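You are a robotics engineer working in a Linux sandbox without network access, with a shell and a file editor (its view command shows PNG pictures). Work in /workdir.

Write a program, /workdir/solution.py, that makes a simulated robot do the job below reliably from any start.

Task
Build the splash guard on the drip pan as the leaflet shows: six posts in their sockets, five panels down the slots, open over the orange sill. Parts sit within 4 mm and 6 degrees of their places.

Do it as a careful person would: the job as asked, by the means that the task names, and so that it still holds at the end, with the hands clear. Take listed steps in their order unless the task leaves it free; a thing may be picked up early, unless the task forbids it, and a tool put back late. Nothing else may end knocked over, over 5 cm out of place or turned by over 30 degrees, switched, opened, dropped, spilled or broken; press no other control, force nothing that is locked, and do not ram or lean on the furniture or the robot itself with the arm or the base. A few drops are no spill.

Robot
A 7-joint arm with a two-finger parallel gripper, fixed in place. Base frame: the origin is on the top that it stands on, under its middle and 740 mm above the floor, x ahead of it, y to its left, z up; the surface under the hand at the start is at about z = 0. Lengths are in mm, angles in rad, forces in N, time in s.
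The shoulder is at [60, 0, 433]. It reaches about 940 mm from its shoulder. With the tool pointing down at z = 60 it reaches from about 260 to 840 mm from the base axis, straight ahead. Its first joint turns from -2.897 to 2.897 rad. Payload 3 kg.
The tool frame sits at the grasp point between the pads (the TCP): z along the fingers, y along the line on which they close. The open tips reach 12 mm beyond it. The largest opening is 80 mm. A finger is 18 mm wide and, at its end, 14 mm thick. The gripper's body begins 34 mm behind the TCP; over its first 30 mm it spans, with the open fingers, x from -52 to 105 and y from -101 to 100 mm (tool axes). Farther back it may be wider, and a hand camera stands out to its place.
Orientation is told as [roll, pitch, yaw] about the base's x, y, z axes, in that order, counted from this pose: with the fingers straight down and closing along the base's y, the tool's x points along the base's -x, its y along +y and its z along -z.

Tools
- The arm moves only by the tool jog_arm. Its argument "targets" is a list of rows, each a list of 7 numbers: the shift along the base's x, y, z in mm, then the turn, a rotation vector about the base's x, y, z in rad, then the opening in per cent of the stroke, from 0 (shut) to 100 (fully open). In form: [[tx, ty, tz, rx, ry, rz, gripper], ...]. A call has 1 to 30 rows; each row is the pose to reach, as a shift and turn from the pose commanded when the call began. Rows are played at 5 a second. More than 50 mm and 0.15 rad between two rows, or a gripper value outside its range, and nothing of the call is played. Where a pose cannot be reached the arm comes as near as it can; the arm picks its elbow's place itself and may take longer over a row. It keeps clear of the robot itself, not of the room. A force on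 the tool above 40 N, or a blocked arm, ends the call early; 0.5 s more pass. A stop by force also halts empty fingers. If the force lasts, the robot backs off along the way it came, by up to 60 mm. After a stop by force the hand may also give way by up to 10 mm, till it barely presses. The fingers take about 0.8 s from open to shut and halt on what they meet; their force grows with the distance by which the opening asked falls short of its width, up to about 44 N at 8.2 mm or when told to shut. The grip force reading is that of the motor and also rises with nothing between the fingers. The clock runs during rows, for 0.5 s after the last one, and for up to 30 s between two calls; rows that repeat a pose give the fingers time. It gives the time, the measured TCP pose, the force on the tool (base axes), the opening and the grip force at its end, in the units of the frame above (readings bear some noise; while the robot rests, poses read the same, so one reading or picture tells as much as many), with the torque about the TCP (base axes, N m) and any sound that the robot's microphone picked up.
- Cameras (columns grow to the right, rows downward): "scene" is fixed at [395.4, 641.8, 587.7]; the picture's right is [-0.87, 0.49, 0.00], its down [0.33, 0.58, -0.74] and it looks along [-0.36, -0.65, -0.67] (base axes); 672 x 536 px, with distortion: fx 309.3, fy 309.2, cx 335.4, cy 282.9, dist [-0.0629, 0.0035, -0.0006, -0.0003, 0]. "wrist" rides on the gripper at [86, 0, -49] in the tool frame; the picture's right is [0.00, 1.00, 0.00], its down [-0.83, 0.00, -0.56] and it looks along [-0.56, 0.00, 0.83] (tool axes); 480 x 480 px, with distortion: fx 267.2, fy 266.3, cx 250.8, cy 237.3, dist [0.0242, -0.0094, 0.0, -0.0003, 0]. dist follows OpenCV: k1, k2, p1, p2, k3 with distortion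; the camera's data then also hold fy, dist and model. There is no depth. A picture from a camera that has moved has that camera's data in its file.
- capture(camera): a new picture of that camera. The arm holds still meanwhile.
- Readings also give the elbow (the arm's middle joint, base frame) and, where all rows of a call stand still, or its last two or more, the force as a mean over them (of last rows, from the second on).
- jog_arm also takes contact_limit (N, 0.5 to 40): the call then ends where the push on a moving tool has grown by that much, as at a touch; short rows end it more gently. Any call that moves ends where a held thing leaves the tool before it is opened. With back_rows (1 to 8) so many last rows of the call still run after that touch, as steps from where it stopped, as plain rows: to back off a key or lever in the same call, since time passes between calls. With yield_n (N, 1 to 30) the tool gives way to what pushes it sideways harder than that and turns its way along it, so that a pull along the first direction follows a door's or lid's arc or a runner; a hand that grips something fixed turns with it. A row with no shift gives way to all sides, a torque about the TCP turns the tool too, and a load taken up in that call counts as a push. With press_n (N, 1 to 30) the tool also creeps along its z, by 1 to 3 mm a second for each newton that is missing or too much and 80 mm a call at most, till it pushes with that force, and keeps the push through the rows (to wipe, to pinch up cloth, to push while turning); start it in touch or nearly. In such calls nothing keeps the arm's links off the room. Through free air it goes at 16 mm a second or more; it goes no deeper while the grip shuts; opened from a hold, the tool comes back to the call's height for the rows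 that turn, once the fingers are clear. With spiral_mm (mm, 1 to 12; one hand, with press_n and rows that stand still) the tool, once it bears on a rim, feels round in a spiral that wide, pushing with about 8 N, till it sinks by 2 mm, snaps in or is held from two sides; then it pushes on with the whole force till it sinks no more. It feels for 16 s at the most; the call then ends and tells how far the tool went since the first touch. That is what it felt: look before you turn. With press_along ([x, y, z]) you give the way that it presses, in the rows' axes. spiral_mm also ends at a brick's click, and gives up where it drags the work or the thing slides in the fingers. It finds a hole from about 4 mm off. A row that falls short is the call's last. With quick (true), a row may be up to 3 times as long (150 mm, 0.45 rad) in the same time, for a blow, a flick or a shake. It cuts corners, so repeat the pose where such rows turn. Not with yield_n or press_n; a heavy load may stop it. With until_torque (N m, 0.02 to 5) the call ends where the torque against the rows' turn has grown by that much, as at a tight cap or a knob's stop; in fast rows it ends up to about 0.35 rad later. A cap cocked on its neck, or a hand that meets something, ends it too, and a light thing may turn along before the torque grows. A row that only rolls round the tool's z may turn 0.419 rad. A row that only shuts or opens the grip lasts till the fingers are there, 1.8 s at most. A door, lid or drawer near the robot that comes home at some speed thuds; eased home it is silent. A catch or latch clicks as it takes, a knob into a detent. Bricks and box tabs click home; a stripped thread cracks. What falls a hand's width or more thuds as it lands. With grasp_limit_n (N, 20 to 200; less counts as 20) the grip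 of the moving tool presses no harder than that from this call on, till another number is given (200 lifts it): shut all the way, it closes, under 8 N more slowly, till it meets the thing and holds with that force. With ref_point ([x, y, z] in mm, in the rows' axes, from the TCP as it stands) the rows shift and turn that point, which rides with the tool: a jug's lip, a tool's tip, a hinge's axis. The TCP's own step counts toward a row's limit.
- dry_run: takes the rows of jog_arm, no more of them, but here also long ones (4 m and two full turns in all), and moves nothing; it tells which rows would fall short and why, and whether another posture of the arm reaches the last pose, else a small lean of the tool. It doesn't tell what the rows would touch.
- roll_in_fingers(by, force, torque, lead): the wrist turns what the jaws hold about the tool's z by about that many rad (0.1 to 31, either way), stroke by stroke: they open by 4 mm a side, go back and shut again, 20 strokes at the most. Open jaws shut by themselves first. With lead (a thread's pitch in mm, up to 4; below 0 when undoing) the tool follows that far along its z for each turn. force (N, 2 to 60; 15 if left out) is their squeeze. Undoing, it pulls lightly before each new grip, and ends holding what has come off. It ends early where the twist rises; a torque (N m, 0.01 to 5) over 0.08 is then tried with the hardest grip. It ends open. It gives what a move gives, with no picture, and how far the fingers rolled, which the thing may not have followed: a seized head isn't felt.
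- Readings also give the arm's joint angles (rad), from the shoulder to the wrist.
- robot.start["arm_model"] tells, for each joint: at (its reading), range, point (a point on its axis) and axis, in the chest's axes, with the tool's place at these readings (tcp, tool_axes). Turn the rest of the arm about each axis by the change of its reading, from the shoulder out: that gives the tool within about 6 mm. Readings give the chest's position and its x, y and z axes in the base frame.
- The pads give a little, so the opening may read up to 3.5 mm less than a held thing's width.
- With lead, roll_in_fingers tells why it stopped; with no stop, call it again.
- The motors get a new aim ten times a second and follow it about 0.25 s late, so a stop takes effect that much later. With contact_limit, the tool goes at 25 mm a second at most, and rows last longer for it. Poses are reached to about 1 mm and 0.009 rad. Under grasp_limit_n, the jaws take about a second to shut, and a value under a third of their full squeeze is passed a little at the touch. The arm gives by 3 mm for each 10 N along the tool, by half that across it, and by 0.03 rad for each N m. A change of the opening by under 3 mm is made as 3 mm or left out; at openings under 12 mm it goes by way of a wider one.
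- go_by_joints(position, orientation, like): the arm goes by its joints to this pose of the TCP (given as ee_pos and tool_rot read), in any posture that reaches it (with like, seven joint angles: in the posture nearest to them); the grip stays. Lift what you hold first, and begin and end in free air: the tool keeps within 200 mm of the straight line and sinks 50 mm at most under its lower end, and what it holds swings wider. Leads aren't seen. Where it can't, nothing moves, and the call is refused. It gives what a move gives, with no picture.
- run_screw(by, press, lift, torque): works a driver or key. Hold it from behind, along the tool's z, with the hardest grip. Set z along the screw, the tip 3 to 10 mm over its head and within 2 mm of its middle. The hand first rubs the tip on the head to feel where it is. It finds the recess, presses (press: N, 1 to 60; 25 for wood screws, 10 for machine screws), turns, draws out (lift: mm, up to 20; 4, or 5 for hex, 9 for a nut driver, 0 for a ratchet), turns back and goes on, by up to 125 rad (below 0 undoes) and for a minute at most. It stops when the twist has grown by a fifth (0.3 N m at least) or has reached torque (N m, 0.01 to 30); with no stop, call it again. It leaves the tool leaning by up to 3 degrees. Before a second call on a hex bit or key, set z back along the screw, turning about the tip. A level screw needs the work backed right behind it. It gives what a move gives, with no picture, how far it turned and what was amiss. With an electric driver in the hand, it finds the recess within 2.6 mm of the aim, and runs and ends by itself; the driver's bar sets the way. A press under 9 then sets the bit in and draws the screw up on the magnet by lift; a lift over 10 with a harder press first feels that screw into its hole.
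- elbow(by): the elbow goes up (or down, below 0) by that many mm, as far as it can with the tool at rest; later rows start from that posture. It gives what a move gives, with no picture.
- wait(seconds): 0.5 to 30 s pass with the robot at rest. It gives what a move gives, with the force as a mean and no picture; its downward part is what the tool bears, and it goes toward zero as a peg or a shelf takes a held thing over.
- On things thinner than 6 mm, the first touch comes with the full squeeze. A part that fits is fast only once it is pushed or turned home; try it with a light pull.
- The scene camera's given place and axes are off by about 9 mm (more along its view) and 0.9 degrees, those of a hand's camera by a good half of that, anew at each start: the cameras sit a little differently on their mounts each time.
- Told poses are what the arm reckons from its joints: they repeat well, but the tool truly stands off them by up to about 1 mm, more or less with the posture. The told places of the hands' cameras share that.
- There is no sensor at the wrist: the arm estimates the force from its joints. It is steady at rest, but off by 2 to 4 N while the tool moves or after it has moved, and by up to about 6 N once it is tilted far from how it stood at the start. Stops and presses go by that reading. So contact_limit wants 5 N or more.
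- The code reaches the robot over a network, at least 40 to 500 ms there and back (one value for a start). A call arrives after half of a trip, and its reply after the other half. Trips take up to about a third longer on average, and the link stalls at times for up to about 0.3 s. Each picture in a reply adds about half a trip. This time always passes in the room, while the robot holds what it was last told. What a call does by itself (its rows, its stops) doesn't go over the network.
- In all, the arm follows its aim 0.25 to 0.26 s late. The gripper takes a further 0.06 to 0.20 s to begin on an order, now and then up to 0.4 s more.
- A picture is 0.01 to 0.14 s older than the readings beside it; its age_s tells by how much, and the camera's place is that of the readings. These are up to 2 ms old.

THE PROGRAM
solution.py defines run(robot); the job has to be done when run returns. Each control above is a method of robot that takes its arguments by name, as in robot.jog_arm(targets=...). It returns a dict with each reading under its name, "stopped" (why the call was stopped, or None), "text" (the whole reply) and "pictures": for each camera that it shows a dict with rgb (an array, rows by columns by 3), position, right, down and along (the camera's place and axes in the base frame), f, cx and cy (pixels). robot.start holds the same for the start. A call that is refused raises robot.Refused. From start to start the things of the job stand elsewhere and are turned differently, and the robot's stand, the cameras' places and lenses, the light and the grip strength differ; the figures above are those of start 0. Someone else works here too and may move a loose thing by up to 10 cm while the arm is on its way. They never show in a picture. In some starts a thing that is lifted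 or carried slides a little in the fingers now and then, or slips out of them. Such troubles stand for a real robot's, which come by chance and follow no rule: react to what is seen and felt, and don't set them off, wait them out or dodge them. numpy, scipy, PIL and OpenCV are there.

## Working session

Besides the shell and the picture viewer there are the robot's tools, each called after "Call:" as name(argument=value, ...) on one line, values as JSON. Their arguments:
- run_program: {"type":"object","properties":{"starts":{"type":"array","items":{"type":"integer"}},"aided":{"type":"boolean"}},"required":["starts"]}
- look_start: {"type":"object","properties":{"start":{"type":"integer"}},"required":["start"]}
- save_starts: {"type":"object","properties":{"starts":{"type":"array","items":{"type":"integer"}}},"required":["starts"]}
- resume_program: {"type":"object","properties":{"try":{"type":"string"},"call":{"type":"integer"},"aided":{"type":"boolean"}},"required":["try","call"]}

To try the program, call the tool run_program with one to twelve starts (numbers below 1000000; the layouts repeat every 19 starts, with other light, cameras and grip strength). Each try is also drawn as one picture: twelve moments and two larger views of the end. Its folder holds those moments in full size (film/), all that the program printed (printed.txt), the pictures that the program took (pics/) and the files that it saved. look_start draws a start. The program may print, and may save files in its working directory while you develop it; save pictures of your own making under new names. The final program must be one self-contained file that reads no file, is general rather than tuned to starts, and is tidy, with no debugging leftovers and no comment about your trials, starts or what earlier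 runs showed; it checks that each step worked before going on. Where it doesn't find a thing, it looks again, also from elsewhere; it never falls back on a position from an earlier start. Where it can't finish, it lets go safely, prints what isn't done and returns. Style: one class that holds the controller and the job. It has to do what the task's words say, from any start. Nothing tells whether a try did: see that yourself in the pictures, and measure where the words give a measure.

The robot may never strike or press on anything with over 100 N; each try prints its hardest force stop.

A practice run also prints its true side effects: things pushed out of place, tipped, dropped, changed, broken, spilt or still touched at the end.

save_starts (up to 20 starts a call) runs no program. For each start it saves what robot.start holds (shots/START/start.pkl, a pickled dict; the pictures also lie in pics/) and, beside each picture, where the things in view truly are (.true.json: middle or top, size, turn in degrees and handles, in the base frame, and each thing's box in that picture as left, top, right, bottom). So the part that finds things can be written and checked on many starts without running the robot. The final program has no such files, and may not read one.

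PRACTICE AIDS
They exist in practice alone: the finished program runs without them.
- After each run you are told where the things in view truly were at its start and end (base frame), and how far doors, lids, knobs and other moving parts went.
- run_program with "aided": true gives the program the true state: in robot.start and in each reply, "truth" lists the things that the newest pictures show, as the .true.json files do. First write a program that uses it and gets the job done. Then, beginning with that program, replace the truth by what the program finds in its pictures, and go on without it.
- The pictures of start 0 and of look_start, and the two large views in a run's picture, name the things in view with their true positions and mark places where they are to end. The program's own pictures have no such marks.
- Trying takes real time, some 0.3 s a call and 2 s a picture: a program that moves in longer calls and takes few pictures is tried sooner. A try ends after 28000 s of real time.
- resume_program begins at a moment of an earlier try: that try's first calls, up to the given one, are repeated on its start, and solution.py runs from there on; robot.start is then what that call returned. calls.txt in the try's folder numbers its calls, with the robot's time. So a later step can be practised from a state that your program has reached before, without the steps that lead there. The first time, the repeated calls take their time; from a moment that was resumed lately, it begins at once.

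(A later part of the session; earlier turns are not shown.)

```bash
cd /workdir && wc -l src/*.py && cat src/10_head.py
```

```text
  218 src/10_head.py
  351 src/20_vision.py
   39 src/22_panel.py
   72 src/23_held.py
  101 src/24_fallen.py
   78 src/25_kinds.py
  393 src/30_motion.py
   68 src/40_job.py
  164 src/42_handling.py
  241 src/44_recovery.py
   99 src/48_work.py
 1824 total
"""Builds the splash guard: six posts into the pan's sockets, then five panels down their slots."""
import math
from itertools import product
from types import SimpleNamespace as Record

import cv2
import numpy as np
from scipy import ndimage
from scipy.optimize import least_squares, linprog
from scipy.spatial.transform import Rotation

# The kit (mm).
BOARD_Z = 8.0
RIM_Z = 32.0
PAN_FLOOR_Z, PAN_INSIDE, PAN_OUTSIDE = 12.0, 100.0, 134.0
SOCKET_CIRCLE = 135.0
DISC_RADIUS = 13.3
POST_RADIUS = 12.0
POST_BODY = 85.0
POST_FOOT = 17.0
NOTCH_HALF = 3.8
CORE_RADIUS = 2.1
PANEL_LENGTH, PANEL_THICK, PANEL_HEIGHT, PANEL_CHAMFER = 125.0, 3.0, 80.0, 3.05
HOLDER_TOP_Z = 111.0
RACK_TOP_Z = 88.0

# The workplace, in the frame of the kit's board: x from the holder to the rack, y to the wall.
HOLDER_AT = np.array([-305.0, -5.0, 0.0])
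HOLDER_GRID = np.array([(x, y) for x in (-65.0, 0.0, 65.0) for y in (-45.0, 45.0)])
PAN_AT = np.array([0.0, -70.0, RIM_Z])
RACK_AT = np.array([300.0, -4.0, 0.0])
WORKPLACE = np.array([[(-2000, 12, 648), (2000, 2000, 2000)],      # the shelf
                      [(-2000, 368, -200), (2000, 2000, 2000)],    # the wall
                      [(-2000, -2000, -200), (2000, 2000, 28)],    # the bench with the board
                      [(-225, 171, 0), (225, 330, 90)],            # the leaflet, in three steps
                      [(-225, 217, 0), (225, 330, 177)],
                      [(-225, 264, 0), (225, 330, 265)]], float)
GROUND = np.array([[(-440, -160, 0), (440, 160, BOARD_Z)],         # the board
                   [(-400, -80, 0), (-210, 70, 26)],               # the holder
                   [(247, -120, 0), (263, 112, 28)],               # the rails of the rack
                   [(337, -120, 0), (353, 112, 28)]], float)
SPARE_SPOTS = [(-305, -120), (-250, -120), (-250, 112), (-175, 40)]
GUARD_BOX = np.array([(-150, -150, -RIM_Z), (150, 150, POST_BODY)])
LEAFLET = np.array([(x, 171 + 140 * t, 265 * t) for x in np.linspace(-225, 225, 31) for t in np.linspace(0, 1, 21)])

# The hand's body in the tool frame, as boxes (lower and upper corner) and as points on their edges.
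HAND_BOXES = np.array([[(-32, -102, -110), (32, 102, -34)],
                       [(-52, -35, -110), (105, 35, -34)],
                       [(-48, -48, -290), (48, 48, -110)]], float)
HAND_POINTS = np.array([low + (high - low) * np.roll((share, a, b), axis) for low, high in HAND_BOXES
                        for axis in range(3) for a in (0, 1) for b in (0, 1) for share in np.linspace(0, 1, 13)])
CAMERA_AT = np.array([86.0, 0.0, -49.0])
STROKE = 80.0
FINGER_TIP = 10.3
FINGER_END = 12.0

OVERSHOOT = 2.5     # a part is aimed this far below its seat
SEATED = 2.5        # and counts as home if it stands no prouder than this
PATIENCE = 12       # steps in a row that may pass without a further part in place
PINCH_ROLL = 0.122  # the hand's roll while one finger pushes a lying panel and the other rides over it

UP = np.array([0.0, 0.0, 1.0])
DOWNWARD = np.diag([-1.0, 1.0, -1.0])


# ---------------------------------------------------------------- poses

def turn(vector):
    return Rotation.from_rotvec(vector).as_matrix()


def turn_vector(matrix):
    return Rotation.from_matrix(matrix).as_rotvec()


def turn_between(a, b):
    """Rotation vectors that turn the directions a onto the directions b."""
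    normal = np.cross(a, b)
    sine = np.linalg.norm(normal, axis=-1, keepdims=True)
    return normal / (sine + 1e-9) * np.arctan2(sine, (a * b).sum(-1, keepdims=True))


def pose(position=(0, 0, 0), rotation=None):
    frame = np.eye(4)
    frame[:3, 3] = position
    if rotation is not None:
        frame[:3, :3] = rotation
    return frame


def upright(position, yaw):
    return pose(position, turn(UP * yaw))


def yaw_of(frame):
    return math.atan2(frame[1, 0], frame[0, 0])


def heading(angle):
    angle = np.asarray(angle, float)
    return np.stack([np.cos(angle), np.sin(angle), np.zeros_like(angle)], -1)


def apply(frame, points):
    return np.asarray(points, float) @ frame[:3, :3].T + frame[:3, 3]


def inverse(frame):
    return pose(-frame[:3, :3].T @ frame[:3, 3], frame[:3, :3].T)


def shifted(frame, shift):
    return pose(frame[:3, 3] + shift, frame[:3, :3])


def nudged(frame, change):
    """The frame after a shift and a turn in its own axes."""
    return frame @ pose(change[:3], turn(change[3:6]))


def between(a, b, share):
    """The frame that share of the way from a to b."""
    spin = turn_vector(b[:3, :3] @ a[:3, :3].T)
    return pose(a[:3, 3] + share * (b[:3, 3] - a[:3, 3]), turn(share * spin) @ a[:3, :3])


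def gap(a, b):
    """Distance and angle between two frames."""
    return np.linalg.norm(a[:3, 3] - b[:3, 3]), np.linalg.norm(turn_vector(a[:3, :3] @ b[:3, :3].T))


def hand_pose(position, yaw, tilt=0.0):
    """The tool with its camera looking towards yaw; a positive tilt raises the camera."""
    return pose(position, turn(UP * yaw) @ turn([0, tilt, 0]) @ DOWNWARD)


def finger_box(opening):
    return np.array([(-9, -opening / 2 - 14, -34), (9, opening / 2 + 14, FINGER_END)])


def finger_ends(opening, margin=0.0):
    return np.array([(x, side * (opening / 2 + y), FINGER_END) for side in (-1, 1)
                     for x in (-9 - margin, 0, 9 + margin) for y in (-margin, 7, 14 + margin)])


def box_distance(points, boxes):
    """Distance from each point to the nearest of the boxes; negative inside."""
    outside = np.maximum(boxes[:, 0] - points[..., None, :], points[..., None, :] - boxes[:, 1])
    return (np.linalg.norm(np.maximum(outside, 0), axis=-1) + np.minimum(outside.max(-1), 0)).min(-1)


# ---------------------------------------------------------------- kinematics

def arm_chain(start):
    model = start["arm_model"]
    chest = pose(start["chest position"], np.array(start["chest axes"], float).T)
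    axes = np.array(model["axis"]) @ chest[:3, :3].T
    low, high = np.array(model["range"]).T
    tool = pose(model["tcp"], Rotation.from_matrix(np.array(model["tool_axes"]).T).as_matrix())
    return Record(at=np.array(model["at"]), low=low, high=high, points=apply(chest, model["point"]),
                  axes=axes / np.linalg.norm(axes, axis=1, keepdims=True), tool=chest @ tool)


def forward(chain, joints):
    """Tool frames, joint places and joint axes for rows of joint angles."""
    count = len(joints)
    rotation, shift = np.tile(np.eye(3), (count, 1, 1)), np.zeros((count, 3))
    places, axes = np.empty((count, 7, 3)), np.empty((count, 7, 3))
    for j in range(7):
        places[:, j] = rotation @ chain.points[j] + shift
        axes[:, j] = rotation @ chain.axes[j]
        rotation = rotation @ turn(np.outer(joints[:, j] - chain.at[j], chain.axes[j]))
        shift = places[:, j] - rotation @ chain.points[j]
    tools = np.tile(np.eye(4), (count, 1, 1))
    tools[:, :3, :3] = rotation @ chain.tool[:3, :3]
    tools[:, :3, 3] = rotation @ chain.tool[:3, 3] + shift
    return tools, places, axes


def solve_joints(chain, targets, joints, rounds):
    """Joint angles that reach the targets by least joint motion, and what they miss them by (mm)."""
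    lever = 300.0
    for _ in range(rounds):
        tools, places, axes = forward(chain, joints)
        error = np.c_[(targets[..., :3, 3] - tools[:, :3, 3]) / lever,
                      turn_vector(targets[..., :3, :3] @ tools[:, :3, :3].transpose(0, 2, 1))]
        jacobian = np.concatenate([np.cross(axes, tools[:, None, :3, 3] - places) / lever, axes], 2)
        normal = jacobian.transpose(0, 2, 1) @ jacobian + 1e-3 * np.eye(6)
        step = (jacobian @ np.linalg.solve(normal, error[..., None]))[..., 0]
        step *= np.minimum(1, 0.4 / (np.abs(step).max(1, keepdims=True) + 1e-9))
        joints = np.clip(joints + step, chain.low, chain.high)
    return joints, np.linalg.norm(error, axis=1) * lever


def seed_joints(chain, target):
    """A spread of postures from which to search for the target: elbow up or aside, wrist inside or outside."""
    offset = target[:3, 3] - chain.points[0]
    bearing = math.atan2(offset[1], offset[0])
    seeds = np.array([(bearing + swing, lean, -swing, bend, twist, nod, 0.0) for swing in np.linspace(-1.5, 1.5, 9)
                      for lean, bend, twist, nod in ((0.4, 2.2, 0.0, 0.9), (0.8, 2.2, 0.9 * swing, 0.9),
                                                     (0.2, 2.7, 2.4, -0.2), (0.2, 2.7, -2.4, -0.2))])
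    wanted = target[:3, 0] @ forward(chain, seeds)[0][:, :3, :3]
    middle = (chain.low[6] + chain.high[6]) / 2
    seeds[:, 6] = (np.arctan2(wanted[:, 1], wanted[:, 0]) - middle + np.pi) % (2 * np.pi) + middle - np.pi
    scatter = np.random.default_rng(0).normal(0, (0.5, 0.4, 0.5, 0.3, 1.2, 0.4, 0.8), (3, *seeds.shape))
    return np.clip(np.vstack([seeds, *(seeds + scatter)]), chain.low, chain.high)


def arm_spheres(places, axes):
    """Centres and radii of spheres that cover the elbow, the forearm and the wrist."""
    elbow, wrist, flange = places[:, 3], places[:, 4], places[:, 6]
    along = axes[:, 4]
    top = wrist + along * ((elbow - wrist) * along).sum(1, keepdims=True)
    centres = [elbow + 60 * axes[:, 3], elbow - 60 * axes[:, 3], places[:, 2], top, top + 60 * along,
               top + 130 * along, top + 200 * along, top + 280 * along, wrist, flange - 130 * axes[:, 6]]
    return np.stack(centres, 1), np.array([62, 62, 65, 62, 64, 64, 80, 105, 115, 60.0])
```

```bash
cd /workdir && cat src/30_motion.py
```

```text
# ---------------------------------------------------------------- the controller and the job

class Setback(Exception):
    """A step did not work; the job may look again and retry it."""


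class OutOfReach(Setback):
    """The arm has no way to where a step needs it."""


class GuardBuilder:
    """Drives the arm and builds the guard."""

    CLEAR_Z = 128.0     # nothing on the board stands higher

    def __init__(self, robot):
        self.robot = robot
        self.chain = arm_chain(robot.start)
        self.note(robot.start)
        self.aim = self.tool
        self.opening = min(self.width, STROKE)
        self.mount = inverse(self.tool) @ camera_frame(robot.start["pictures"]["wrist"])
        self.mount_error = np.zeros(6)
        self.board = None
        self.board_doubt = 30.0
        self.pan = None
        self.calibrated = False
        self.posts, self.panels = post_kind(), panel_kind()
        self.pinched = pinched_kind(self.panels)
        self.held = None
        self.lost_at = None
        self.misses = []
        self.random = np.random.default_rng(0)

    # ------------------------------------------------------------ moving

    def note(self, reply):
        self.tool = pose(reply["ee_pos"], Rotation.from_euler("xyz", reply["tool_rot"]).as_matrix() @ DOWNWARD)
        self.joints = np.array(reply["joint angles"], float)
        self.force = np.array(reply["wrist_force"], float)
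        self.width = reply["gripper_width"]
        self.stopped = reply["stopped"]

    def rows_to(self, targets, step):
        """Poses that lead from the present aim through the targets in straight lines."""
        poses, start = [], self.aim
        for target in targets:
            distance, angle = gap(start, target)
            count = max(1, math.ceil(max(distance / step, angle / 0.12)))
            poses += [between(start, target, share) for share in np.arange(1, count + 1) / count]
            start = target
        return poses

    def as_rows(self, poses):
        return [np.r_[frame[:3, 3] - self.aim[:3, 3], turn_vector(frame[:3, :3] @ self.aim[:3, :3].T),
                      100 * self.opening / STROKE].tolist() for frame in poses]

    def shelf_room(self, joints):
        centres, radii = arm_spheres(*forward(self.chain, joints)[1:])
        return (box_distance(apply(inverse(self.board), centres), WORKPLACE[:2]) - radii).min(1)

    def mind_elbow(self, poses):
        """Swings the elbow aside first if the way through these poses would bring it too near to the shelf."""
        swivels = np.linspace(-0.5, 0.5, 11)
        postures = [self.joints + np.outer(swivels, (1, 0, -1, 0, 0, 0, 0))]
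        for frame in [self.tool] + poses[::-2][::-1]:
            postures.append(solve_joints(self.chain, frame[None], postures[-1], 3)[0])
        rooms = np.array([self.shelf_room(joints) for joints in postures[1:]])
        heights = forward(self.chain, postures[1])[1][:, 3, 2]
        now, best = len(swivels) // 2, (np.minimum(rooms.min(0), 22) - 10 * np.abs(swivels)).argmax()
        if rooms[:, now].min() > 8:
            return
        if rooms[:, best].min() < min(rooms[0, now] - 1, 0):
            raise Setback("the elbow would touch the shelf")
        if best != now and abs(np.sign(np.diff(heights)).sum()) == len(swivels) - 1:
            self.note(self.robot.elbow(by=float(heights[best] - heights[now])))
        elif best != now:
            self.swing(self.aim, postures[1][best])

    def jog(self, *targets, step=35.0, **options):
        """Straight moves; tells whether they ran to their end."""
        poses = self.rows_to(targets, step)
        for first in range(0, len(poses), 30):
            batch = poses[first:first + 30]
            if self.board is not None:
                self.mind_elbow(batch)
            self.note(self.robot.jog_arm(targets=self.as_rows(batch), **options))
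            distance, angle = gap(self.tool, batch[-1])
            if self.stopped or distance > (7 if options else 4) or angle > 0.04:
                self.aim = self.tool
                return False
            self.aim = batch[-1]
        return True

    def glide(self, *targets, **options):
        """Straight moves through free air."""
        if not self.jog(*targets, targets[-1], targets[-1], **options):
            raise Setback(self.stopped or "the hand falls short of its aim")

    def bear_down(self, *targets, **options):
        """Moves while pressing on what lies below; the arm's aim ends as much deeper as it gives."""
        self.jog(self.aim, self.aim, *targets, step=4, press_n=9, press_along=[0, 0, -1], **options)
        self.aim = shifted(self.tool, -2.5 * UP)

    def can_jog(self, *targets):
        return not self.robot.dry_run(targets=self.as_rows(targets)).get("would fall short")

    def set_opening(self, opening):
        self.opening = opening
        self.note(self.robot.jog_arm(targets=self.as_rows([self.aim] * 2)))

    def arm_clearance(self, places, axes):
        """Distance of the arm from the workplace; till the board is found, the wall may stand in any direction."""
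        centres, radii = arm_spheres(places, axes)
        if self.board is None:
            reach = np.linalg.norm((centres - self.chain.points[0])[..., :2], axis=-1)
            local = np.stack([0 * reach, reach - 270, centres[..., 2]], -1)
            return (np.minimum(box_distance(local, WORKPLACE[:2]), centres[..., 2] - self.CLEAR_Z) - radii).min(1)
        local = apply(inverse(self.board), centres) + (0, self.board_doubt, 0)
        guard = apply(inverse(self.board), self.pan[:3, 3]) + GUARD_BOX
        stores = [kind.store for kind in (self.posts, self.panels) if kind.stock != [] and self.empty_seats(kind)]
        return (box_distance(local, np.vstack([WORKPLACE, [guard] + stores])) - radii).min(1)

    def own_clearance(self, tools, places, axes):
        """How far the hand and the wrist keep from the distance that the robot demands from its own body."""
        hand = tools @ np.array([(0, 60, -70, 1), (0, -60, -70, 1), (0, 0, -70, 1), (*CAMERA_AT, 1), (0, 0, 0, 1)]).T
        offsets = hand[:, :3] - self.chain.points[0, :, None]
        column = np.linalg.norm(offsets[:, :2], axis=1) - (141, 141, 141, 120, 120) - 6 * (hand[:, 2] < 160)
        shoulder = np.linalg.norm(offsets, axis=1) - (210, 210, 210, 190, 260)
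        wrist = np.linalg.norm(places[:, 4] + 60 * axes[:, 5] - places[:, 0] - 65 * axes[:, 1], axis=1) - 168
        low = np.abs(tools[:, :3] @ np.array([(0, 85, -45, 1), (0, -85, -45, 1), (95, 0, -40, 1)]).T)
        stand = (low - np.array([[150], [192], [118]])).max(1)
        return np.minimum.reduce([column.min(1), shoulder.min(1), wrist, 4 * stand.min(1)])

    def rate_paths(self, paths, extra):
        """For straight paths that end in free air: the costs of a spread of postures for each, and their joints there."""
        extra = np.broadcast_to(extra, len(paths))
        open_paths = np.isfinite(extra) | (np.arange(len(paths)) == 0)
        costs, joints = self.rate_postures(np.array(paths)[open_paths])
        rows = np.cumsum(open_paths) - 1
        return costs[rows] + extra[:, None], joints[rows]

    def rate_postures(self, paths):
        seeds = np.array([np.vstack([seed_joints(self.chain, path[0]), self.joints]) for path in paths])
        joints, cost = seeds.reshape(-1, 7), 0.0
        for k in range(paths.shape[1]):
            previous = joints
            joints, miss = solve_joints(self.chain, np.repeat(paths[:, k], seeds.shape[1], 0), joints, 5 if k else 22)
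            tools, places, axes = forward(self.chain, joints)
            room, own_room = self.arm_clearance(places, axes), self.own_clearance(tools, places, axes)
            margin = np.minimum(joints - self.chain.low, self.chain.high - joints).min(1)
            here = (np.maximum(60 - room, 0) / 20) ** 2 + (np.maximum(0.3 - margin, 0) / 0.12) ** 2
            here += (np.maximum(1.0 - joints[:, 3], 0) / 0.2) ** 2
            here += (np.maximum(620 - places[:, 3, 2], 0) / 150) ** 2 + np.abs(joints[:, 4]) / 2
            here += (np.maximum(22 - own_room, 0) / 10) ** 2
            if k:
                here += (np.abs(joints - previous).max(1) / 0.35) ** 2
            bad = (miss > 1.5) | (room < 15) | (margin < 0.03) | (own_room < 0)
            cost = np.maximum(cost, np.where(bad, np.inf, here))
        cost = cost + 0.35 * np.abs(joints - self.joints).max(1) + 0.1 * np.abs(joints - self.joints).sum(1)
        return cost.reshape(seeds.shape[:2]), joints.reshape(seeds.shape)

    def swing_faults(self, starts, ends):
        """For moves by the joints: by how many mm each comes too near to something (0 if it is clear)."""
        shares = np.linspace(0, 1, 15)[:, None, None]
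        tools, places, axes = forward(self.chain, (starts + shares * (ends - starts)).reshape(-1, 7))
        hull = np.vstack([[(x, y, z) for x in (-32, 32) for y in (-102, 102) for z in (-34, -110)],
                          [(105, 0, -34), (0, 54, 12), (0, -54, 12)]]
                         + ([apply(self.held.frame, self.held.kind.corners)] if self.held else []))
        points = np.einsum("nij,kj->nki", tools[:, :3, :3], hull) + tools[:, None, :3, 3]
        rooms = [self.arm_clearance(places, axes) - 15, self.own_clearance(tools, places, axes),
                 points[..., 2].min(1) - self.CLEAR_Z]
        if self.board is not None:
            local = apply(inverse(self.board), points)
            beside = np.maximum(np.abs(local[..., 0]) - LEAFLET[-1, 0], local[..., 2] - LEAFLET[-1, 2])
            ahead = 0.88 * (np.interp(local[..., 2], LEAFLET[[0, -1], 2], LEAFLET[[0, -1], 1]) - local[..., 1])
            rooms.append(np.maximum(beside, ahead).min(1) - 15)
        rooms = np.stack(rooms).reshape(len(rooms), len(shares), -1)
        places = tools[:, :3, 3].reshape(len(shares), -1, 3)
        sag = np.minimum(places[0, :, 2], places[-1, :, 2]) - places[..., 2].min(0) - 35
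        stray = np.linalg.norm(places - places[0] - shares * (places[-1] - places[0]), axis=2).max(0) - 160
        allowed = np.minimum(np.minimum(rooms[:, 0], rooms[:, -1]), 0)
        faults = np.maximum.reduce([(allowed - rooms.min(1)).max(0) - 2, sag, stray, np.zeros_like(sag)])
        return faults, rooms[:, -1].min(0)

    def halfway_postures(self, start, end, count):
        """Postures scattered between two others, most with the hand on a raised arc round the column."""
        shares, wildness = self.random.uniform(0.25, 0.75, (count, 1)), np.linspace(0.05, 1, count)[:, None]
        seeds = start + shares * (end - start) + wildness * self.random.normal(0, (0.6, 0.4, 0.6, 0.4, 0.6, 0.4, 0.3), (count, 7))
        first, last = forward(self.chain, np.array([start, end]))[0]
        column = self.chain.points[0] * (1, 1, 0)
        polar = [(math.atan2(y, x), math.hypot(x, y), z) for x, y, z in (first[:3, 3] - column, last[:3, 3] - column)]
        scatter = wildness * self.random.uniform((-0.3, -130, -20), (0.3, 130, 160), (count, 3))
        bearing, radius, height = ((1 - shares) * polar[0] + shares * polar[1] + scatter).T
        targets = forward(self.chain, seeds)[0]
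        pointing = (1 - shares) * first[:3, 2] + shares * last[:3, 2]
        targets[:, :3, :3] = turn(turn_between(targets[:, :3, 2], pointing)) @ targets[:, :3, :3]
        targets[:, :3, 3] = column + radius[:, None] * heading(bearing) + height[:, None] * UP
        postures = solve_joints(self.chain, targets, seeds, 6)[0]
        postures[::4] = seeds[::4]
        return np.clip(postures, self.chain.low + (0.15, 0.4, 0.15, 0.5, 0.15, 0.1, 0.1),
                       self.chain.high - (0.15, 0.4, 0.15, 0.1, 0.15, 1.3, 0.1))

    def route(self, start, end, depth=3):
        """Postures that lead clear of everything from one posture to another, or None."""
        if self.swing_faults(start[None], end[None])[0][0] == 0:
            return [end]
        if depth == 0:
            return None
        vias = self.halfway_postures(start, end, 300)
        lean = 1 + forward(self.chain, vias)[0][:, 2, 2]
        first, room = self.swing_faults(np.broadcast_to(start, vias.shape), vias)
        second, _ = self.swing_faults(vias, np.broadcast_to(end, vias.shape))
        length = np.linalg.norm(vias - start, axis=1) + np.linalg.norm(vias - end, axis=1) + 3 * lean
        cost = np.where(room > 8, length + (first + second) / 10 + 3 * (first + second > 0), np.inf)
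        for k in np.argsort(cost)[:2]:
            outward = np.isfinite(cost[k]) and self.route(start, vias[k], depth - 1)
            onward = outward and self.route(vias[k], end, depth - 1)
            if onward:
                return outward + onward
        return None

    def tool_at(self, joints):
        return forward(self.chain, joints[None])[0][0]

    def swing(self, target, joints, splits=3):
        """One move by the joints, made in halves if it is long or refused; tells whether it got to that posture."""
        if np.abs(joints - self.joints)[:6].max() < 1.3:
            angles = Rotation.from_matrix(target[:3, :3] @ DOWNWARD).as_euler("xyz")
            try:
                self.note(self.robot.go_by_joints(position=target[:3, 3].tolist(), orientation=angles.tolist(),
                                                  like=joints.tolist()))
            except self.robot.Refused:
                splits -= 1
            else:
                self.aim = self.tool if self.stopped else target
                if self.stopped:
                    raise Setback(self.stopped)
                return np.abs(joints - self.joints).max() < 0.35
        halfway = (self.joints + joints) / 2
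        return splits > 0 and self.swing(self.tool_at(halfway), halfway, splits) and self.swing(target, joints, splits)

    def travel(self, target, joints):
        """Goes through free air to the target, in the posture given; tells whether it got there."""
        for _ in range(3):
            postures = self.route(self.joints, joints)
            if postures and all(self.swing(self.tool_at(via), via) for via in postures[:-1]):
                return self.swing(target, joints)
        return False

    def path_costs(self, paths, extra):
        """What each path costs in its best posture, with its extra cost."""
        return self.rate_paths(paths, extra)[0].min(1)

    def travel_to_best(self, paths, extra=0.0):
        """Goes to the free end of the cheapest path and tells which one that is."""
        costs, joints = self.rate_paths(paths, extra)
        for _ in range(10):
            k, seed = np.unravel_index(costs.argmin(), costs.shape)
            if not np.isfinite(costs[k, seed]):
                break
            if self.travel(paths[k][-1], joints[k, seed]) and (len(paths[k]) == 1 or self.can_jog(*paths[k][-2::-1])):
                return k
            costs[k] += np.where(np.abs(joints[k] - joints[k, seed]).max(1) < 0.6, np.inf, 2.0)
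        raise OutOfReach("no posture of the arm gets there")

    def seat(self, kind, number):
        return self.pan @ kind.seats[number]

    def empty_seats(self, kind):
        return [number for number in range(len(kind.seats)) if number not in kind.placed]

    def standing_parts(self, kind):
        return (kind.stock or []) + [self.seat(kind, number) for number in kind.placed]

    def obstacles(self, without=None):
        """Points on everything tall that the hand has to keep clear of, but for the part that stands at without."""
        parts = [apply(frame, kind.points) for kind in (self.posts, self.panels) for frame in self.standing_parts(kind)
                 if without is None or np.linalg.norm((frame - without)[:2, 3]) > 10]
        return np.vstack([apply(self.board, LEAFLET), apply(self.pan, SILL)] + parts)

    def ground_under(self, points):
        """The height of the bench, the board or the pan under each point."""
        local = apply(inverse(self.board), points)[..., None, :2]
        over = ((local > GROUND[:, 0, :2]) & (local < GROUND[:, 1, :2])).all(-1)
        apothem = (apply(inverse(self.pan), points) @ heading((np.arange(6) + 0.5) * np.pi / 3).T).max(-1)
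        pan = np.select([apothem < PAN_INSIDE, apothem < PAN_OUTSIDE], [PAN_FLOOR_Z, RIM_Z], 0.0)
        return np.maximum((over * GROUND[:, 1, 2]).max(-1), pan)

    def ground_room(self, frame, points):
        """How far these points of the frame keep above the ground."""
        points = apply(frame, points)
        return (points[:, 2] - self.ground_under(points)).min()

    def crowding(self, tools, without=None, opening=28.0):
        """A cost for how near the hand comes to things in each of these poses."""
        points, boxes = self.obstacles(without), np.vstack([HAND_BOXES, [finger_box(opening)]])
        room = np.array([min(box_distance(apply(inverse(tool), points), boxes).min(), self.ground_room(tool, HAND_POINTS))
                         for tool in tools])
        return np.where(room < 3, np.inf, (np.maximum(18 - room, 0) / 8) ** 2)

    def rise(self, kind, part, tool):
        """How far the hand has to lift the part to be above everything on the board."""
        return self.CLEAR_Z + 8 - np.vstack([apply(tool, HAND_POINTS), apply(part, kind.corners)])[:, 2].min()

    def lift_path(self, kind, part, grasp):
        """Poses from a grip that draw the part out and lift it into free air, away from the robot's column if that is near."""
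        tool = part @ grasp
        free = shifted(tool, 30 * (part[:3, 2] if part[2, 2] > 0.6 else UP))
        offset = (tool[:3, 3] - self.chain.points[0]) * (1, 1, 0)
        away = offset * max(300 / np.linalg.norm(offset) - 1, 0)
        rise = self.rise(kind, part, tool) - (free[2, 3] - tool[2, 3])
        return [tool, free] + [shifted(free, share * (away + UP * rise)) for share in (0.4, 0.7, 1.0)]

    def seat_path(self, kind, seat, held):
        """Poses from the seat up: to just over its mouth, to where the camera sees it, into free air; and a cost.

        Where the hand has no room at the seat itself, the path begins as much higher as the part may drop.
        """
        tool = seat @ inverse(held)
        costs = self.crowding([shifted(tool, UP * drop) for drop in kind.drops], seat) + np.sqrt(kind.drops)
        outward = seat[:3, 1] * np.sign(seat[:3, 1] @ (seat[:3, 3] - self.chain.points[0]))
        aside = kind.step_aside * outward - kind.step_back * tool[:3, 2] * (1, 1, 0)
        return [shifted(tool, UP * kind.drops[costs.argmin()]), shifted(tool, UP * (kind.entry + 7)),
                shifted(tool, aside + UP * kind.hover),
                shifted(tool, aside + UP * max(118, self.rise(kind, seat, tool)))], costs.min()

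    # ------------------------------------------------------------ looking

    def look(self):
        view = make_view(self.robot.capture(camera="wrist")["pictures"]["wrist"], self.mount, self.mount_error)
        self.tool = view.tool
        return view

    def look_at_scene(self):
        return make_view(self.robot.capture(camera="scene")["pictures"]["scene"])

    def look_from(self, eye, yaws, tilt=0.0):
        """A picture with the hand camera at eye(yaw), for whichever of the yaws suits the arm best."""
        tools = [hand_pose((0, 0, 0), yaw, tilt) for yaw in yaws]
        tools = [shifted(tool, eye(yaw) - tool[:3, :3] @ CAMERA_AT) for tool, yaw in zip(tools, yaws)]
        self.travel_to_best([[tool] for tool in tools], 0.0 if self.board is None else self.crowding(tools))
        return self.look()

    def views_of(self, point, height, lead, yaws=np.arange(12) * np.pi / 6):
        """Up to three pictures of the point from that much higher and that much short of it, from different sides."""
        for _ in range(3):
            try:
                view = self.look_from(lambda yaw: point + height * UP - lead * heading(yaw), yaws)
            except OutOfReach:
                return
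            yield view
            yaws = yaws[heading(yaws) @ view.tool[:3, 0] > -0.6]
            if not len(yaws):
                return

    def find_board(self):
        """The board's rough frame from the posts in its holder, and where to expect the pan on it."""
        views = [make_view(self.robot.start["pictures"][camera]) for camera in ("scene", "wrist")]
        bearings = [-1.1, 0.4, -0.4]
        while True:
            holder, share = search_holder(views, (450, -50), 550)
            if share > 0.55:
                break
            if not bearings:
                raise Setback("the kit is not to be seen")
            views = [self.look_from(lambda yaw: self.chain.points[0] * (1, 1, 0) + 230 * heading(yaw) + 320 * UP,
                                    [bearings.pop()]), self.look_at_scene()]
        if holder[:3, 3] @ holder[:3, 1] < 0:
            holder = holder @ upright((0, 0, 0), np.pi)
        self.board = holder @ pose(-HOLDER_AT)
        self.pan = self.board @ pose(PAN_AT)

    def calibrate(self):
        """Finds how the hand camera sits on its mount, by rolling the wrist over the pan."""
        middle = self.pan[:3, 3] * (1, 1, 0)
        bearing = math.atan2(*(middle - self.chain.points[0])[1::-1])
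        if self.width < STROKE - 1:
            self.set_opening(STROKE)
        self.travel_to_best([[hand_pose(middle + 250 * UP, bearing + turned)] for turned in (-0.8, -0.4, 0.0)])
        views = [self.look()]
        for roll in np.linspace(self.joints[6], max(self.joints[6] - 3.6, self.chain.low[6] + 0.1), 4)[1:]:
            joints = np.r_[self.joints[:6], roll]
            self.travel(self.tool_at(joints), joints)
            views.append(self.look())
        pans = [pan for pan in (search_pan(view, middle, 320, 8) for view in views) if pan is not None]
        fitted = fit_mount(views, pans[-1] if pans else self.pan)
        if fitted is None:
            raise Setback("the views of the pan do not agree")
        self.mount_error, pan = fitted
        self.pan = upright(np.r_[pan[:2, 3], RIM_Z], yaw_of(pan))
        self.calibrated = True
```

```bash
cd /workdir && cat src/40_job.py src/42_handling.py src/48_work.py
```

```text
    def sight_corners(self, view, half):
        """Where the view shows the pan's corners, each by its empty socket or by the top of its post."""
        corners = {}
        for number, socket in enumerate(SOCKETS):
            if number in self.posts.placed:
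                frame = locate_post(view, self.seat(self.posts, number), half)
            else:
                frame = locate_disc(view, self.pan @ socket, half)
            if frame is not None:
                corners[number] = np.r_[frame[:2, 3], RIM_Z]
        return corners

    def track_pan(self, view, seat):
        """Brings the pan's frame up to date, trusting most the corners next to the seat."""
        corners = self.sight_corners(view, 8)
        places = apply(self.pan, SOCKET_PLACES)
        distances = np.linalg.norm((places - seat[:3, 3])[:, :2], axis=1)
        if not any(distances[number] < SOCKET_CIRCLE * 0.6 for number in corners):
            raise Setback("the pan is not where it was")
        weights = [math.exp(-distance / 50) if number in corners else 1e-4 for number, distance in enumerate(distances)]
        self.pan = align(SOCKET_PLACES, np.array([corners.get(number, place) for number, place in enumerate(places)]), weights)

    def find_pan(self):
        """Finds the pan anew, wherever it has been moved, and returns a picture of all of it."""
        for _ in range(3):
            for view in self.views_of(self.pan[:3, 3], 340, 130):
                pan = search_pan(view, self.pan[:3, 3], 300, 6, with_posts=True)
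                if pan is not None:
                    moved_by, self.pan = gap(pan, self.pan)[0], pan
                    if moved_by < 80:
                        return view
                    break
            else:
                pan = search_pan(self.look_at_scene(), self.pan[:3, 3], 400, 10)
                self.pan = self.pan if pan is None else pan
        raise Setback("the pan is not to be seen")

    def survey_holder(self):
        """The posts that stand in the holder, nearest first."""
        centre = apply(self.board, HOLDER_AT + UP * HOLDER_TOP_Z)
        for view in self.views_of(centre, 220, 90):
            tops = [fit_post_top(view, top) for top, _ in spot_post_tops(view, centre, 150, 10)]
            sockets = apply(self.pan, SOCKET_PLACES)
            tops = [top for top, share in tops
                    if share > 0.5 and np.linalg.norm((sockets - top[:3, 3])[:, :2], axis=1).min() > 25]
            if len(tops) == len(HOLDER_GRID):
                seen, holes = np.array([top[:3, 3] * (1, 1, 0) for top in tops]), np.c_[HOLDER_GRID, np.zeros(6)] + HOLDER_AT
                expected = apply(self.board, holes)
                expected += seen.mean(0) - expected.mean(0)
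                self.board = align(holes[np.linalg.norm(expected - seen[:, None], axis=2).argmin(1)], seen)
                self.board_doubt = 0.0
            if tops:
                return sorted(tops, key=self.reach_to)
        return []

    def survey_rack(self):
        """The panels that stand in the rack, farthest first."""
        rack = self.board @ pose(RACK_AT + UP * RACK_TOP_Z)
        for view in self.views_of(rack[:3, 3], 230, 110, yaw_of(rack) + np.array([-1, 1]) * np.pi / 2):
            tops = [fit_panel_top(view, top) for top, mark in spot_panel_tops(view, rack, 40, 140, 7) if mark > 0.5]
            tops = [top for top, share in tops if share > 0.8]
            if tops:
                return sorted(tops, key=self.reach_to, reverse=True)
        return []

    def reach_to(self, frame):
        return np.linalg.norm((frame[:3, 3] - self.chain.points[0])[:2])

    # ------------------------------------------------------------ handling a part

    def misses_at(self, frame):
        """How often a grip has failed at about this place."""
        return sum(np.linalg.norm(place - frame[:3, 3]) < 20 for place in self.misses)

    def grip(self, kind, part, tool=None):
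        """Shuts the fingers on the part, which they meet as the tool would in that pose."""
        self.set_opening(0)
        self.held = Record(kind=kind, frame=inverse(self.tool if tool is None else tool) @ part)
        self.held.home = self.tool @ self.held.frame
        self.check_grip()
        self.misses = [place for place in self.misses if np.linalg.norm(place - part[:3, 3]) > 55]

    def check_grip(self):
        if abs(self.width - self.held.kind.thickness) > 2:
            raise Setback(f"the {self.held.kind.name} is not in the fingers")

    def fetch(self, kind, part, seat):
        """Takes a part from the stock, with a grip that also suits the seat."""
        self.misses.append(part[:3, 3])
        paths, costs = zip(*(self.seat_path(kind, seat, inverse(grasp)) for grasp in kind.grasps))
        seating = self.path_costs(paths, costs).reshape(-1, len(kind.turns)).min(1).repeat(len(kind.turns))
        paths = [self.lift_path(kind, part, grasp) for grasp in kind.grasps]
        choice = self.travel_to_best(paths, seating + kind.grasp_costs + self.crowding([path[0] for path in paths], part))
        self.opening = kind.opening
        self.glide(paths[choice][2 if kind is self.posts else -1])
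        seen = kind.locate(self.look(), part, 8) if part[2, 2] > 0.999 else part
        if seen is None and self.misses_at(part) > 1:
            seen = part
        if seen is None or (kind is self.panels and gap(seen, part)[1] > 0.05):
            raise Setback(f"the {kind.name} does not stand as it seemed to")
        path = self.lift_path(kind, seen, kind.grasps[choice])
        self.glide(path[1])
        self.glide(path[0], step=5, contact_limit=12)
        self.grip(kind, seen)
        kind.stock = [other for other in kind.stock if other is not part]
        self.glide(path[1], path[-1])
        self.sight_held(self.look())

    def sight_held(self, view):
        """Finds how the part sits in the fingers now, and tells by what angle it has turned there."""
        self.check_grip()
        before = self.held.frame
        frame, mark = fit_held(view, self.held.kind, before)
        if mark > 0.3:
            self.held.frame = frame
        return gap(before, self.held.frame)[1]

    def lower(self, height, limit=8):
        """Lowers the tool to that height, or till something stops it; tells how far above the height it ends."""
        for _ in range(3):
            before = self.tool[2, 3]
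            self.jog(shifted(self.aim, UP * (height - self.aim[2, 3])), step=4, contact_limit=limit)
            if self.tool[2, 3] < height + 5 or self.tool[2, 3] > before - 1.5:
                break
        return self.tool[2, 3] - height

    def let_go(self):
        """Opens the fingers. A pinched panel fills their whole stroke, so they are peeled off it, the lower one first."""
        kind, self.held = self.held.kind, None
        if kind is not self.pinched:
            return self.set_opening(kind.opening - 4)
        self.set_opening(STROKE)
        side = 1 if self.aim[2, 1] > 0 else -1
        pivot = pose((0, side * STROKE / 2, FINGER_TIP))
        peeled = [self.aim @ pivot @ pose(rotation=turn([side * angle, 0, 0])) @ inverse(pivot) for angle in (0.08, 0.16, 0.24)]
        clear = shifted(peeled[-1], 5 * side * self.aim[:3, 1])
        self.glide(*peeled, clear, shifted(clear, -25 * self.aim[:3, 2]), step=10)

    def rest_at(self, frames):
        """Lowers the held part to whichever of these frames suits the arm best; returns the shifts that lead up again."""
        kind = self.held.kind
        paths = [self.lift_path(kind, frame, inverse(self.held.frame)) for frame in frames]
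        path = paths[self.travel_to_best(paths, self.crowding([path[0] for path in paths]))]
        self.glide(path[1])
        if self.lower(path[0][2, 3] - 2 * OVERSHOOT, 6) > 12 and kind is self.posts:
            self.bear_down(spiral_mm=8)
        if self.tool[2, 3] > path[0][2, 3] + 7:
            raise Setback(f"the {kind.name} does not come to rest")
        self.lost_at = (self.tool @ self.held.frame)[:3, 3]
        return [(frame - path[0])[:3, 3] for frame in (path[1], path[-1])]

    def set_down(self, frames):
        shifts = self.rest_at(frames)
        self.let_go()
        self.glide(*(shifted(self.aim, shift) for shift in shifts))

    def put_back(self):
        """Returns the held part to where it was taken from."""
        kind = self.held.kind
        self.set_down([self.held.home @ turned for turned in kind.turns])
        kind.stock = None

    def insert(self, kind, number, turned, dither):
        """Sights the seat and lowers the held part into it. Tells how proud it stands, or None if it stays out."""
        for _ in range(3):
            self.glide(self.seat_path(kind, self.seat(kind, number) @ turned, self.held.frame)[0][2])
            view = self.look()
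            swivel = self.sight_held(view)
            if kind is not self.pinched:
                self.track_pan(view, self.seat(kind, number))
            if swivel < 0.04:
                break
        seat = self.seat(kind, number) @ pose((*dither, 0)) @ turned
        (bottom, mouth, _, _), _ = self.seat_path(kind, seat, self.held.frame)
        self.glide(shifted(mouth, UP * 8), mouth)
        short = self.lower(bottom[2, 3] - OVERSHOOT) - OVERSHOOT
        self.check_grip()
        if short < 9:
            return self.tool[2, 3] - (seat @ inverse(self.held.frame))[2, 3]
        self.glide(shifted(mouth, UP * 8), step=15)
        return None

    def install(self, number):
        """Puts the held part into that seat and makes sure that it sits there."""
        kind = self.held.kind
        plans = [self.seat_path(kind, self.seat(kind, number) @ turned, self.held.frame) for turned in kind.turns]
        turned = kind.turns[self.travel_to_best(*zip(*plans))]
        for dither in kind.dithers:
            proud = self.insert(kind, number, turned, dither)
            if proud is not None:
                break
        else:
            raise Setback(f"the {kind.name} does not enter its seat")
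        (_, mouth, hover, top), _ = self.seat_path(kind, self.seat(kind, number) @ turned, self.held.frame)
        kind.placed.add(number)
        self.let_go()
        if proud > SEATED:
            self.glide(shifted(self.aim, UP * (top[2, 3] - self.aim[2, 3])))
            self.press_home(kind, number)
        else:
            self.glide(shifted(self.aim, UP * max(32, mouth[2, 3] - self.aim[2, 3])), hover)
        if not self.is_seated(kind, number, self.look()):
            raise Setback(f"the {kind.name} is not seen in its seat")

    def is_seated(self, kind, number, view):
        """Whether the part shows in its seat in this view or, failing that, from close by."""
        seat = self.seat(kind, number)
        if kind.locate(view, seat, 5) is not None:
            return True
        return any(kind.locate(close, seat, 6) is not None for close in self.views_of_seat(seat))

    def views_of_seat(self, seat):
        return self.views_of(seat[:3, 3], 190, 70, yaw_of(seat) + np.array([2, -2, 1, -1, 3, -3]) * np.pi / 4)

    def press_home(self, kind, number):
        """Pushes a part that stands proud down with the shut fingers, and feels that it is home."""
        seat = self.seat(kind, number)
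        self.set_opening(0)
        for offset in kind.press_at:
            tools = [hand_pose(apply(seat, (offset, 0, FINGER_TIP + 9 * abs(tilt))), yaw_of(seat) + quarter * np.pi / 2, tilt)
                     for tilt in (0.0, 0.4) for quarter in range(4)]
            paths = [[shifted(tool, UP * height) for height in (0, 40, 85, 110)] for tool in tools]
            path = paths[self.travel_to_best(paths, np.repeat((0, 8), 4) + self.crowding([path[1] for path in paths]))]
            self.glide(path[2])
            proud = self.lower(path[0][2, 3] - OVERSHOOT, 14) - OVERSHOOT
            self.glide(path[-1])
            if proud < SEATED + 1:
                return
        kind.placed.remove(number)
        self.lost_at = seat[:3, 3]
        raise Setback(f"the {kind.name} does not go home")

    # ------------------------------------------------------------ the job

    def inspect(self):
        """Looks which seats are filled."""
        view = self.find_pan()
        for kind in (self.posts, self.panels):
            kind.placed -= {number for number in kind.placed if not self.is_seated(kind, number, view)}

    def get_clear(self):
        """Raises the hand into free air from wherever it has stopped."""
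        if self.held and abs(self.width - self.held.kind.thickness) > 2:
            self.held, self.lost_at = None, self.tool[:3, 3]
        if not self.held and self.width > 2:
            self.opening = min(max(self.width, 30), STROKE)
        self.jog(shifted(self.aim, UP * max(0, 215 - self.aim[2, 3])))

    def regain_footing(self):
        """After a setback: looks again at what may have changed."""
        self.get_clear()
        self.posts.stock = self.panels.stock = None
        if self.held and abs(self.held.home[2, 2]) < 0.6:
            self.put_back()
        if self.calibrated:
            self.inspect()

    def missing(self):
        return [(kind, number) for kind in (self.posts, self.panels) for number in self.empty_seats(kind)]

    def next_seat(self):
        """Posts come first, and seats near the wall. Seats that a fallen panel could be brought to are kept for last."""
        kind = self.posts if self.empty_seats(self.posts) else self.panels
        return kind, max(self.empty_seats(kind), key=lambda number: (kind is self.panels and min(self.level_cost(number), 20),
                                                                     (inverse(self.board) @ self.seat(kind, number))[1, 3]))

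    def take(self, kind, seat):
        """Gets a part into the fingers, or sees to one that has fallen if the stock has no more."""
        if not kind.stock:
            kind.stock = self.survey_holder() if kind is self.posts else self.survey_rack()
        part = min(kind.stock, key=self.misses_at, default=None)
        if part is not None and self.misses_at(part) % 3 < 2:
            return self.fetch(kind, part, seat)
        if part is not None:
            self.misses.append(part[:3, 3])
        self.recover(kind)

    def step(self):
        """Does the next piece of the job; tells whether all of it is done."""
        if not self.calibrated:
            self.find_board()
            self.find_pan()
            self.calibrate()
        if not self.missing():
            self.inspect()
            return not self.missing()
        kind, number = self.next_seat()
        if self.held and self.held.kind is not kind:
            self.put_back()
        if not self.held:
            self.take(kind, self.seat(kind, number))
        if self.held:
            try:
                self.install(number)
            except OutOfReach:
                self.put_back()
                raise
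        return False

    def give_up(self):
        """Lets go safely and tells what is left to do."""
        try:
            self.get_clear()
            if self.held:
                self.put_back()
        except (Setback, self.robot.Refused) as setback:
            print(f"The hand could not be freed: {setback}.")
        left = [f"{kind.name} {number + 1}" for kind, number in self.missing()]
        print("Not done:", f"not in place: {', '.join(left)}." if left else "the last look over the guard.")

    def build(self):
        """Works step by step, as long as setbacks are followed by progress."""
        patience, fewest, is_upset = PATIENCE, len(self.missing()), False
        while patience:
            patience -= 1
            try:
                if is_upset:
                    self.regain_footing()
                    is_upset = False
                if self.step():
                    return print("The splash guard is built.")
            except (Setback, self.robot.Refused) as setback:
                print(f"Setback: {setback}.")
                is_upset = True
            if len(self.missing()) < fewest:
                patience, fewest = PATIENCE, len(self.missing())
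        self.give_up()


def run(robot):
    GuardBuilder(robot).build()
```

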